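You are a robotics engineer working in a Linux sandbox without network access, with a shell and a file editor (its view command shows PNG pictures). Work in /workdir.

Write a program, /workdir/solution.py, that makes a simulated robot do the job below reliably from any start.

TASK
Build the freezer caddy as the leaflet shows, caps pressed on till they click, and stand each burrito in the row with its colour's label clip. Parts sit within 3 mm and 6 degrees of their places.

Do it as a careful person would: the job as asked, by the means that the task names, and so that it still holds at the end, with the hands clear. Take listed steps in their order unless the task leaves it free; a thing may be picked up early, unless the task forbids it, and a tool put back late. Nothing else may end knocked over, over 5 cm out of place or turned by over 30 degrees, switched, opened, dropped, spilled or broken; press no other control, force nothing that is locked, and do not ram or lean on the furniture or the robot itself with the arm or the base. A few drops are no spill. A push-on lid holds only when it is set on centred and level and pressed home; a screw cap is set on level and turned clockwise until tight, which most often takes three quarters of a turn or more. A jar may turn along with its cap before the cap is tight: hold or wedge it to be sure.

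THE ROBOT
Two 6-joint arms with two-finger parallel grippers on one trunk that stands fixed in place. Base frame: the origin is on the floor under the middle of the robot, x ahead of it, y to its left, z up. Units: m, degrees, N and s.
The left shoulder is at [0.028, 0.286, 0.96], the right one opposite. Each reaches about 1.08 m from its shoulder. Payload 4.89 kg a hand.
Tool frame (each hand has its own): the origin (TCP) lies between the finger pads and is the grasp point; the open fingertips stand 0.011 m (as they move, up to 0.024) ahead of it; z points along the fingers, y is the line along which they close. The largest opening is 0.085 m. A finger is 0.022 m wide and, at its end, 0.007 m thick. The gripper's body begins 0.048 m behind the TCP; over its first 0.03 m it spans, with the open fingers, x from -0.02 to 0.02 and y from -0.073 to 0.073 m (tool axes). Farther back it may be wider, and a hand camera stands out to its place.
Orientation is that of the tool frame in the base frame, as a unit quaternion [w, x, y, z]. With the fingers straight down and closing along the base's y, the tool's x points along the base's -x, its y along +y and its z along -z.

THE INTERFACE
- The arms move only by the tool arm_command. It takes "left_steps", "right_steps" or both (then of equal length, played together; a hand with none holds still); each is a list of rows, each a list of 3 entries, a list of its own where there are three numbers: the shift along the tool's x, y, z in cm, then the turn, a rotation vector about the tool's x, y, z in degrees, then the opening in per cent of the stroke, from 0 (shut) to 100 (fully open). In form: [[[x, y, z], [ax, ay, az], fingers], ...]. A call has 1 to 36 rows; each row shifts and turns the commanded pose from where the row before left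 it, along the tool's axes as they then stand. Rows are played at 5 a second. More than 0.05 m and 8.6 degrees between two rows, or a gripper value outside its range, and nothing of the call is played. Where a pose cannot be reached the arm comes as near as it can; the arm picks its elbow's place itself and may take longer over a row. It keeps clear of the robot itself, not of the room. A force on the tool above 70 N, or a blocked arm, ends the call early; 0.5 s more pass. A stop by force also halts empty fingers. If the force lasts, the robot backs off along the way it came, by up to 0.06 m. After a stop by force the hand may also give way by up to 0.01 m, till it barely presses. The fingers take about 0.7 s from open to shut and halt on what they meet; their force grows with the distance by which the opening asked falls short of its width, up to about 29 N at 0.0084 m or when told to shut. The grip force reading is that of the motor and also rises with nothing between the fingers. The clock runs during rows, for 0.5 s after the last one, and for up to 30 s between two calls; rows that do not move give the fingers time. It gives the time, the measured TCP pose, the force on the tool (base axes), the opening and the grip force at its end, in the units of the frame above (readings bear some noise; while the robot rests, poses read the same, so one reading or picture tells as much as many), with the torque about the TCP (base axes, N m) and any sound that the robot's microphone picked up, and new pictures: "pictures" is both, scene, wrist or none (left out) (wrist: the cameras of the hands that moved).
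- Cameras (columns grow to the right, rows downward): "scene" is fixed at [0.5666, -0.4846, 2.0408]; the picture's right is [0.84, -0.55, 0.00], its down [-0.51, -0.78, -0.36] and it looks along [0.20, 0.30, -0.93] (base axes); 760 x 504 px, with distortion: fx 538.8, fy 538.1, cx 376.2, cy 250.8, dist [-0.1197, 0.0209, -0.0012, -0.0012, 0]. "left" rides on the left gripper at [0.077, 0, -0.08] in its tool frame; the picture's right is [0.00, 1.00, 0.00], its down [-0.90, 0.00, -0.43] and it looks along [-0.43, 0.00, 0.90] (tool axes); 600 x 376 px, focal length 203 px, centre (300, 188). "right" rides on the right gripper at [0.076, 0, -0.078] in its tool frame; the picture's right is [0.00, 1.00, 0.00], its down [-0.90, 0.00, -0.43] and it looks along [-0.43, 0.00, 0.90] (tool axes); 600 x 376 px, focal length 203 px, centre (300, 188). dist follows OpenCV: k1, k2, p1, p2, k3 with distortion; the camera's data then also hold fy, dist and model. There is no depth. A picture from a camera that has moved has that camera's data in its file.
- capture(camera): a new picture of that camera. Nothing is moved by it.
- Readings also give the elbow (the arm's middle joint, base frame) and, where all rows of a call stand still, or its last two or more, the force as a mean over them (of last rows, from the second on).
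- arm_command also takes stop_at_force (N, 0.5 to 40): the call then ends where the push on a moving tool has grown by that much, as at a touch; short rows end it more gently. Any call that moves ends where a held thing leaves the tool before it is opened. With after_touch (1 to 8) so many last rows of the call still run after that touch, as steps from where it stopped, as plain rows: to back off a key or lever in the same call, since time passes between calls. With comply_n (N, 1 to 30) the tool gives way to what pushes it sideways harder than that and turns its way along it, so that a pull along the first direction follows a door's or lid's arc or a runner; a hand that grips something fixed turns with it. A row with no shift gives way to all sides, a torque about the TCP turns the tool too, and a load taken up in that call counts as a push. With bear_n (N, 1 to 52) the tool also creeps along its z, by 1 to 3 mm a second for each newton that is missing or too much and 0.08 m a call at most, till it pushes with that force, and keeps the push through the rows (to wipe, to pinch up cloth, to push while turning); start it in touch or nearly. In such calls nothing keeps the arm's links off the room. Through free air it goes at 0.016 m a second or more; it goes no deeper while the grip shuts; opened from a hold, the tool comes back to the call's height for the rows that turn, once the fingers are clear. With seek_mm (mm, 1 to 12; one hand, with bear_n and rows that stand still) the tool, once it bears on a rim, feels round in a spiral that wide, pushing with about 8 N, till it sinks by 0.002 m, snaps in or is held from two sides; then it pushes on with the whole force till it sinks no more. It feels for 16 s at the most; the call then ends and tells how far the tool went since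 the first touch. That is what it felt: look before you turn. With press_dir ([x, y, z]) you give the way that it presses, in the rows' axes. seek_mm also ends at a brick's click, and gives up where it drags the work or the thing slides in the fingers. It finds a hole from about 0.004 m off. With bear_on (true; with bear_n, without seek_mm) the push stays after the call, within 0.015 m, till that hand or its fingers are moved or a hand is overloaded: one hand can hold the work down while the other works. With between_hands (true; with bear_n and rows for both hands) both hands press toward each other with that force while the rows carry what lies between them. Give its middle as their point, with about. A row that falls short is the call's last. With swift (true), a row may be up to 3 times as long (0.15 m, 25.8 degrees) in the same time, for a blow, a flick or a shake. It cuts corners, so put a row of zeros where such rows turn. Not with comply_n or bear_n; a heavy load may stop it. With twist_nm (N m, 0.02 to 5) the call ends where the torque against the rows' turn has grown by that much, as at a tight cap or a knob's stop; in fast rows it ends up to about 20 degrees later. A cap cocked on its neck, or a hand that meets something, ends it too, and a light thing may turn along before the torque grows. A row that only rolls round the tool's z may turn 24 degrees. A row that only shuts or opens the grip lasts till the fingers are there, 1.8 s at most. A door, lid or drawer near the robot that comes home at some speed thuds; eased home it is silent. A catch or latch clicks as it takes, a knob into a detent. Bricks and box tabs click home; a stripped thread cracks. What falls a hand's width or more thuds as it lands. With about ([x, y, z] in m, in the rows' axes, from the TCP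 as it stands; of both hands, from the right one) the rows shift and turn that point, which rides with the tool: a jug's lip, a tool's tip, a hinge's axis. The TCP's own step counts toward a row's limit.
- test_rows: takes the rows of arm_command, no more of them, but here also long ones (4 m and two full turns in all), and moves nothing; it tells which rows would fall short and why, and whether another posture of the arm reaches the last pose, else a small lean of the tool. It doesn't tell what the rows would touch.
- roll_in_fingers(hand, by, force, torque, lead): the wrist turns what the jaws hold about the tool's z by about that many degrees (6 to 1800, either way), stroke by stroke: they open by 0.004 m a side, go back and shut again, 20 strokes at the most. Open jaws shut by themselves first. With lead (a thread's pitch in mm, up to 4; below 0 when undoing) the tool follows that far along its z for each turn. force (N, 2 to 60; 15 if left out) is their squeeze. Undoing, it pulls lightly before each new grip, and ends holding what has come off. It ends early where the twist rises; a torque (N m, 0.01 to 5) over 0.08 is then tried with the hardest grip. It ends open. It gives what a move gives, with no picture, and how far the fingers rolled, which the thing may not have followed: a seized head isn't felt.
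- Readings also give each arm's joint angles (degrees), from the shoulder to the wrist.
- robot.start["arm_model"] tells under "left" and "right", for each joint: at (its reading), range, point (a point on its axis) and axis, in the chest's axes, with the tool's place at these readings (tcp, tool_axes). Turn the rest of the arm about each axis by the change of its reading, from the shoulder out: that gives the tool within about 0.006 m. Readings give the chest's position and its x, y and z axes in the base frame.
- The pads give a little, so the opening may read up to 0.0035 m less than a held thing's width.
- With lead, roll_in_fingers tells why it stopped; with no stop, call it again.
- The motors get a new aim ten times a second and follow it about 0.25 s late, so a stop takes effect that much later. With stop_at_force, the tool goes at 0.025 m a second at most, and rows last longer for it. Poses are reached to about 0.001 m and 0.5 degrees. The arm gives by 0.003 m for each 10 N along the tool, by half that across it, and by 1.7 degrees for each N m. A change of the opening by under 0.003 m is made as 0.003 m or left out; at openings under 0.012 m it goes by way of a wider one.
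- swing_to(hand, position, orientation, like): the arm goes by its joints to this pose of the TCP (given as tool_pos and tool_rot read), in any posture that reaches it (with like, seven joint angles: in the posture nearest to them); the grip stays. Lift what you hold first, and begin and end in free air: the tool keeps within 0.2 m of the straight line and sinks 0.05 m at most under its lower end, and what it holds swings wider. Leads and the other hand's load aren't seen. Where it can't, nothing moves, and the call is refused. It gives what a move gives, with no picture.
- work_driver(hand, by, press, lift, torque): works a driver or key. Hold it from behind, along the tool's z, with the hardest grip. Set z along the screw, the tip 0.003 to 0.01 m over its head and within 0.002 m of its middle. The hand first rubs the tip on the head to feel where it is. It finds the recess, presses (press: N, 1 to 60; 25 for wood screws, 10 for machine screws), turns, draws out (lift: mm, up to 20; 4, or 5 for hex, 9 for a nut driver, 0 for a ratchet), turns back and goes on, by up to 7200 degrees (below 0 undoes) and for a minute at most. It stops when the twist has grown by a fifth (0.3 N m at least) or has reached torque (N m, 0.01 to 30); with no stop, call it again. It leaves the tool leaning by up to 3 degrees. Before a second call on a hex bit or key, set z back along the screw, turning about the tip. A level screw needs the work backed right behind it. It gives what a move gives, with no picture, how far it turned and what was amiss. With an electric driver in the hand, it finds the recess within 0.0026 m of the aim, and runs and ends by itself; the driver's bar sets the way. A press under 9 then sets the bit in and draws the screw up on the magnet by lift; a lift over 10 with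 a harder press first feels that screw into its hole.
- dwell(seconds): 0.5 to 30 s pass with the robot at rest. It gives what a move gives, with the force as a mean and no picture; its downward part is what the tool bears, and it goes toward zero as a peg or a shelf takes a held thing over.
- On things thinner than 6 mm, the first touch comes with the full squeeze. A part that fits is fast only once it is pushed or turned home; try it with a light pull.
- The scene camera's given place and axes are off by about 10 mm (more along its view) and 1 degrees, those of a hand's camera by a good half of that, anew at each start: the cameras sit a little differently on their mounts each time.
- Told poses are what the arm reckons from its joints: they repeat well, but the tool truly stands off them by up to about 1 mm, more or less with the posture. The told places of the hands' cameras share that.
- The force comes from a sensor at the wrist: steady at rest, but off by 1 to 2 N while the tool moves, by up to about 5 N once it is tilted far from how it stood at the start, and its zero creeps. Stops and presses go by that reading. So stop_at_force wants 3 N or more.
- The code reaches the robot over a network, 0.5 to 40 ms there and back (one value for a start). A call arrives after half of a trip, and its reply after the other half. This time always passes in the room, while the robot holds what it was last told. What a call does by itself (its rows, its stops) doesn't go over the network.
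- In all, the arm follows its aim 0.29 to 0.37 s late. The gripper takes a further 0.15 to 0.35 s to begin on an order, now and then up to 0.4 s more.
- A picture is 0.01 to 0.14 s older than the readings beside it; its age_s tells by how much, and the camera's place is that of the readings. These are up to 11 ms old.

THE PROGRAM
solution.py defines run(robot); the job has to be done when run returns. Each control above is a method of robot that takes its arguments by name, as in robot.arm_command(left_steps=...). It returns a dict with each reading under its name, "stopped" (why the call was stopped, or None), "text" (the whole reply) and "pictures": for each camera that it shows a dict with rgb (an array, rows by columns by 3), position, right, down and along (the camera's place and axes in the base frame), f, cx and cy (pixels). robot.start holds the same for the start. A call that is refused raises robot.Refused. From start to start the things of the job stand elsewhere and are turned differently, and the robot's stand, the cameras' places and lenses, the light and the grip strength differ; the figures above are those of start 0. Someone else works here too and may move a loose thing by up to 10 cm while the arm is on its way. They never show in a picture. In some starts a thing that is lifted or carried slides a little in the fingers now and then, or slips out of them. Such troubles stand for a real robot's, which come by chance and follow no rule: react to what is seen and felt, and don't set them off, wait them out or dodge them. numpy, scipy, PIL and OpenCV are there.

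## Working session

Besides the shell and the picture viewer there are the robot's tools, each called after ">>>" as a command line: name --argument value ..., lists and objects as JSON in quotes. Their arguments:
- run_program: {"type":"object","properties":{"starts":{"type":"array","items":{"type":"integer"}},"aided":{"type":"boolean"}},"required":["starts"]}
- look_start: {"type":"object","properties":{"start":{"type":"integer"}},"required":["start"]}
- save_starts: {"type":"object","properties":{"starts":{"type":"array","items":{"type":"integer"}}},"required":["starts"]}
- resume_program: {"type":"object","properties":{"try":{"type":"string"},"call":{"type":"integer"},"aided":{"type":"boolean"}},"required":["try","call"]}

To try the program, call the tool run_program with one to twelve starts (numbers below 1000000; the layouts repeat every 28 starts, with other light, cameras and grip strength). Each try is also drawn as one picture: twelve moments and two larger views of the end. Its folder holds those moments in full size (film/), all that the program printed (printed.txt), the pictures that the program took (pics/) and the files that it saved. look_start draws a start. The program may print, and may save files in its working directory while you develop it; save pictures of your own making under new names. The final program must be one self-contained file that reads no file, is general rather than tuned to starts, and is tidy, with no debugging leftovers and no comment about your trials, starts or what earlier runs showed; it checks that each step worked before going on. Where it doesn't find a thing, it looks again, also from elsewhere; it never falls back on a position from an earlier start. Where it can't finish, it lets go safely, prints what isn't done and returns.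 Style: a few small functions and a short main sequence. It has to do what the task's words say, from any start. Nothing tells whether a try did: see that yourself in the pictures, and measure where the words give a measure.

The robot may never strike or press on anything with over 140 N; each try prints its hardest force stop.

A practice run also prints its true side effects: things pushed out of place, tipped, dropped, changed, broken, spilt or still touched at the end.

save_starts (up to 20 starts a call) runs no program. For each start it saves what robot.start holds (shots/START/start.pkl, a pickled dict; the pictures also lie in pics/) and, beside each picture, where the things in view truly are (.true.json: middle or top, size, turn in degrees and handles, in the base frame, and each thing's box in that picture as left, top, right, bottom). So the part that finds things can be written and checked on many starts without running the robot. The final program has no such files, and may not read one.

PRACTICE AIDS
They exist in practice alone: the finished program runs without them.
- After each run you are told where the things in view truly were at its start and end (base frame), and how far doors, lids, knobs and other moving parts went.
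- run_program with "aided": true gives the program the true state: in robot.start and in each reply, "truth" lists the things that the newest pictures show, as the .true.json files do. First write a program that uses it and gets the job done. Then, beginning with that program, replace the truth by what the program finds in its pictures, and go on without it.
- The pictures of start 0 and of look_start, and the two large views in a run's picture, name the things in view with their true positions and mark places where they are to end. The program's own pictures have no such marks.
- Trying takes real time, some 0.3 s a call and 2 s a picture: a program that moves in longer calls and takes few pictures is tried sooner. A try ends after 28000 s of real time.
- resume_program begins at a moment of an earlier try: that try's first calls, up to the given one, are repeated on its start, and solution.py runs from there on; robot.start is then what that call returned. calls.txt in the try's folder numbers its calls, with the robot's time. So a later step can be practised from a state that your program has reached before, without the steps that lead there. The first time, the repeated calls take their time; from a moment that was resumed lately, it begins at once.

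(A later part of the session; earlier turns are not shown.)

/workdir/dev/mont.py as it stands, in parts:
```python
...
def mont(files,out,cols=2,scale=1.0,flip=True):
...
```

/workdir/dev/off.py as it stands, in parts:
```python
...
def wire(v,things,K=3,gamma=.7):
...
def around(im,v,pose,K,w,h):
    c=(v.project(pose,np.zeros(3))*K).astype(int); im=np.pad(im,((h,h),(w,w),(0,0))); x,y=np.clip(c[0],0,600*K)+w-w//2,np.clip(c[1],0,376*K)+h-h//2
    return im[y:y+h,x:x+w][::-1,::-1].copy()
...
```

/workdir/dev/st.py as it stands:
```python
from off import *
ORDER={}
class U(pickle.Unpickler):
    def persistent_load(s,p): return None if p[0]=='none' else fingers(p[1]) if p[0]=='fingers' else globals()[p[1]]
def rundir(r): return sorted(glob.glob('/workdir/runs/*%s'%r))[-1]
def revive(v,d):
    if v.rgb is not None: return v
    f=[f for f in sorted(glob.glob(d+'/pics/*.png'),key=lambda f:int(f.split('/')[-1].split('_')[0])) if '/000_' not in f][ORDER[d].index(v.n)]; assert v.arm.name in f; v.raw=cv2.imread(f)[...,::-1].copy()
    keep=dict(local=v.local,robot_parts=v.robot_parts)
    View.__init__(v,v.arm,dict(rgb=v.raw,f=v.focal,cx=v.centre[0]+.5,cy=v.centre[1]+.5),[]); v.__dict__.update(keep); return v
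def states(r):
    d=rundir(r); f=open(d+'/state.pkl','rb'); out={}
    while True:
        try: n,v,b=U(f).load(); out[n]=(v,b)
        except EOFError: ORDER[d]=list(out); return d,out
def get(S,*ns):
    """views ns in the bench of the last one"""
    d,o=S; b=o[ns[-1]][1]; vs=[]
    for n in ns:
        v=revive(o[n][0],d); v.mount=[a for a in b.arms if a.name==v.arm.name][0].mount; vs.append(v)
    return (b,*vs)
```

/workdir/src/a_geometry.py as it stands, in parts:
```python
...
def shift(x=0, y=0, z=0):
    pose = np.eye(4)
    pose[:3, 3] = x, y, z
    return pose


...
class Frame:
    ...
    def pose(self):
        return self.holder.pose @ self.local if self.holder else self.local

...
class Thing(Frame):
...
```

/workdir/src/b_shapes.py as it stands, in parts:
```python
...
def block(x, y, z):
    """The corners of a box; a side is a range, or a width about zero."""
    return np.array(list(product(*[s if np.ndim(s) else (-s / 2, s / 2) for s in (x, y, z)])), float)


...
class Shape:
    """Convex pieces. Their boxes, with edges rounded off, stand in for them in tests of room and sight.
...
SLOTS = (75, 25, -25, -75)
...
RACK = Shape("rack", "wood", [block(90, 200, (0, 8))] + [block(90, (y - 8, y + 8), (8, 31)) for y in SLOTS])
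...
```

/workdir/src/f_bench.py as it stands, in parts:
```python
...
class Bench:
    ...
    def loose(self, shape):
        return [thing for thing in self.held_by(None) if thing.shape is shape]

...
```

View /workdir/v/a.png

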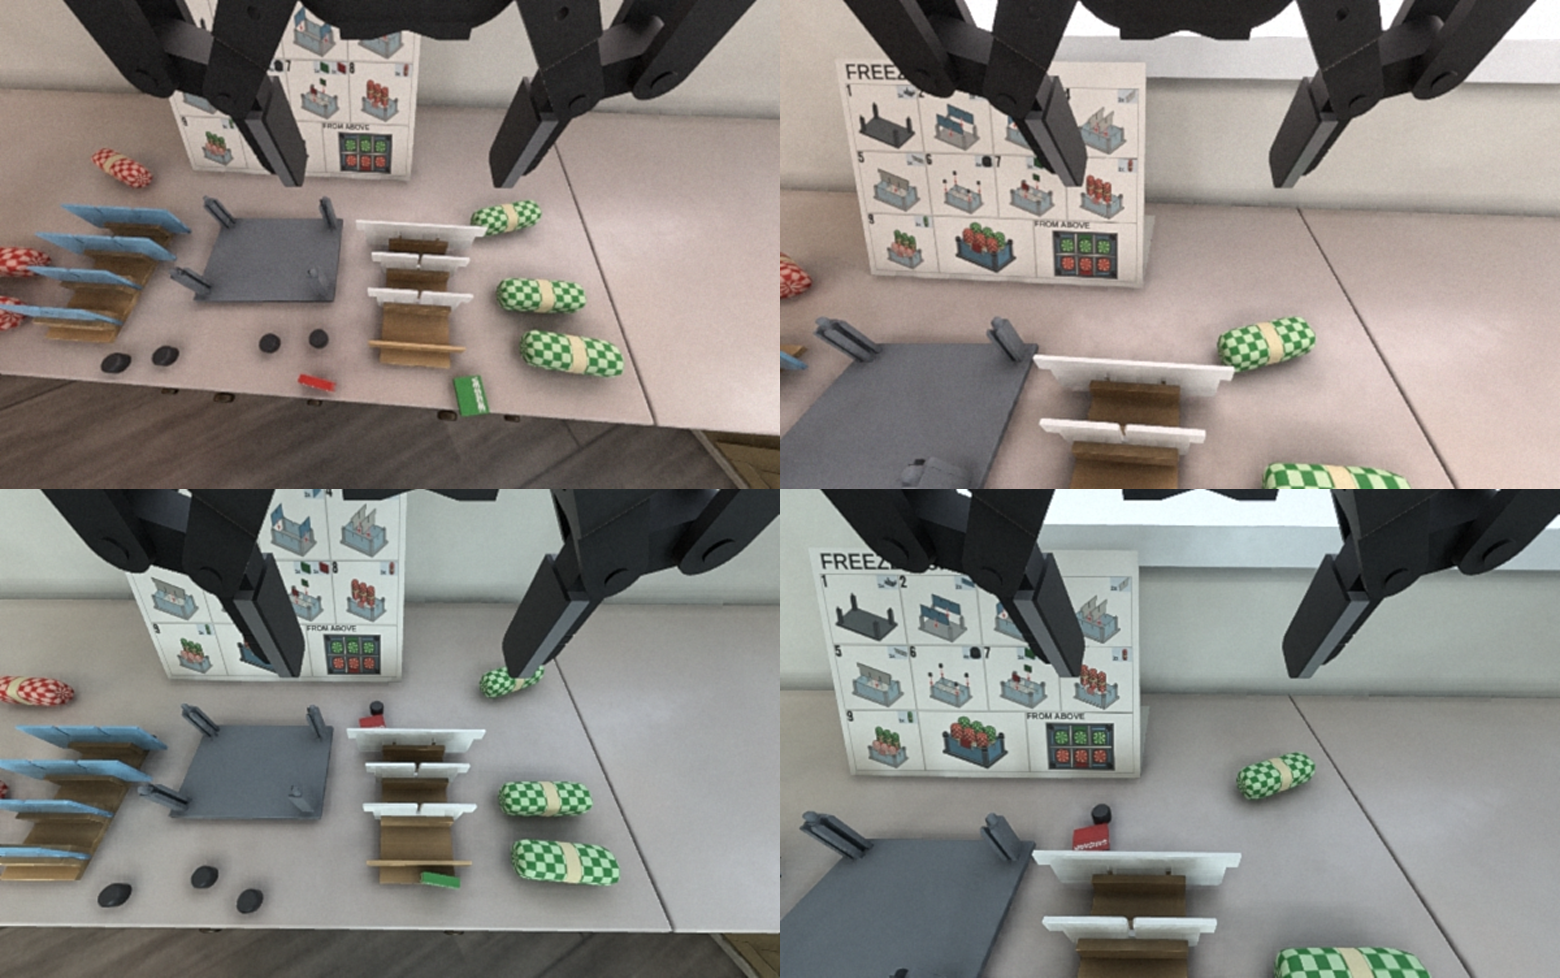

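```bash
cd /workdir/dev; cat > t27.py <<'E'
from st import *
S=states('013_start5'); ims=[]
for n,i in ((37,1),(154,1),(175,1),(112,0),(185,1),(218,1)):
    b,v=get(S,*([n] if n>41 else [46,n][::-1]))[:2]
    r=b.loose(RACK)[i]
    ims.append(around(wire(v,[r],3,.6),v,r.pose,3,620,480))
mont(ims,'/workdir/v/a.png',3,.9)
E
python t27.py
```

```text
(no output)
```

View /workdir/v/a.png

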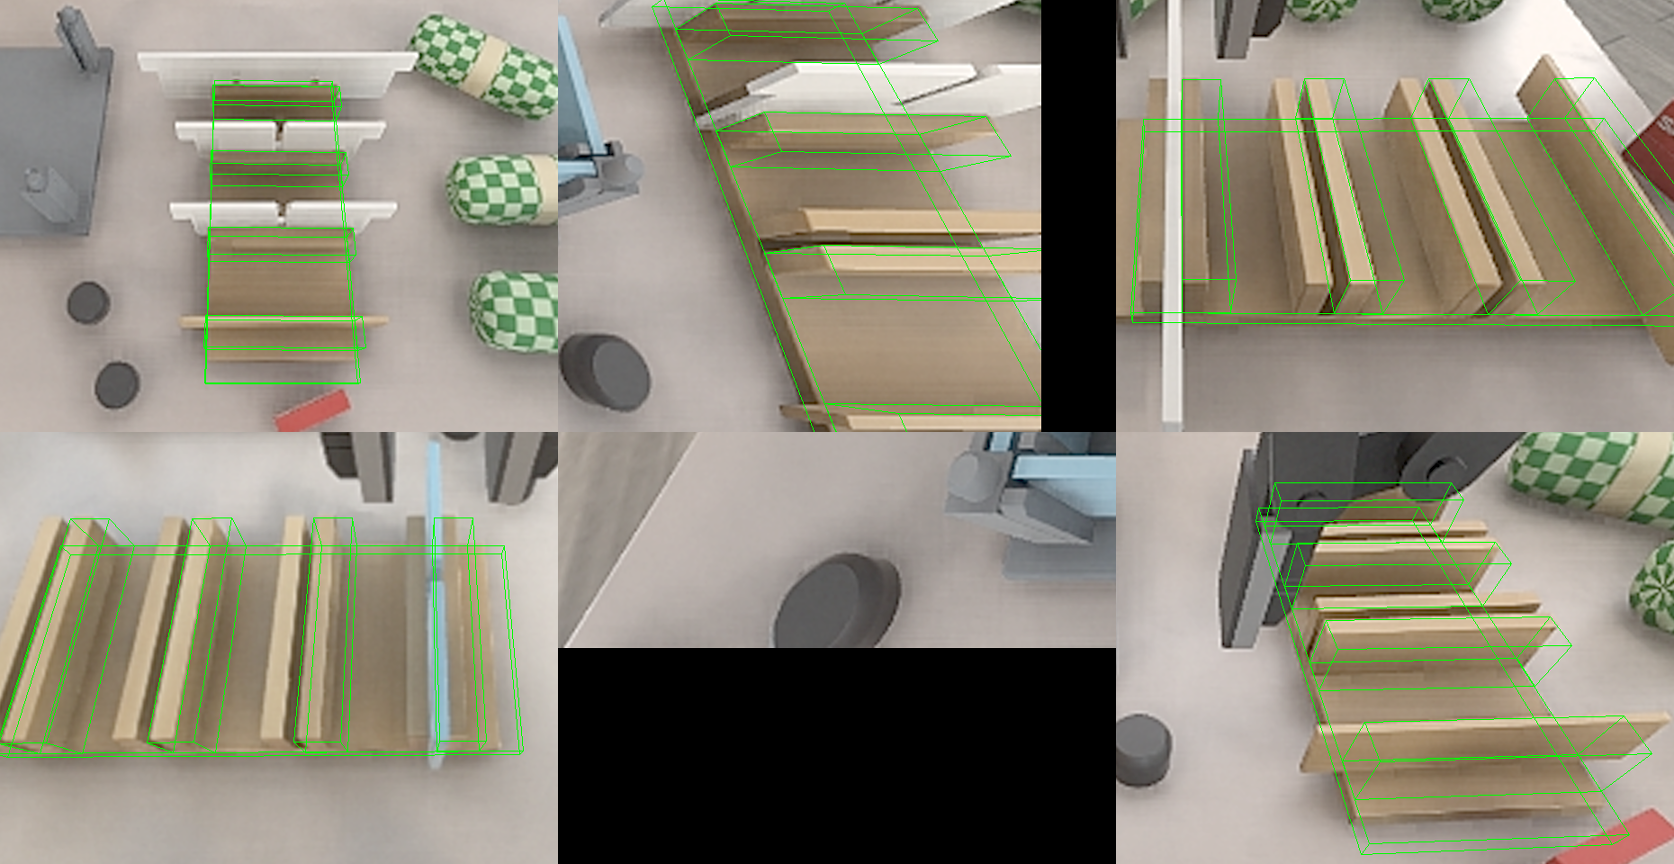

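```bash
cd /workdir/dev; cat > t28.py <<'E'
from st import *
S=states('013_start5'); ims=[]
def mk(right,cheek=9,top=31,foot=(-92,92),bx=60,bt=2.5,bh=38,by=-75):
    p=[block(90,foot,(0,8))]+[block(90,(y+s*2.5,y+s*cheek),(8,top)) for y in SLOTS[:4-right] for s in(-1,1)]
    if right: p.append(block(2*bx,(by-bt,by+bt),(8,bh)))
    return Shape('rack','wood',p)
b0,_=get(S,46)
for n,i in ((37,1),(175,1),(218,1),(112,0),(91,0),(238,0)):
    b,v=get(S,*([n] if n>41 else [46,n][::-1]))[:2]
    P=b0.site@shift(*((-229,-41,0),(221,-40,0))[i])
    r=Thing(mk(i),P)
    ims.append(around(wire(v,[r],3,.6),v,r.pose@shift(0,-30*i),3,620,480))
mont(ims,'/workdir/v/a.png',3,.9)
E
python t28.py
```

```text
(no output)
```

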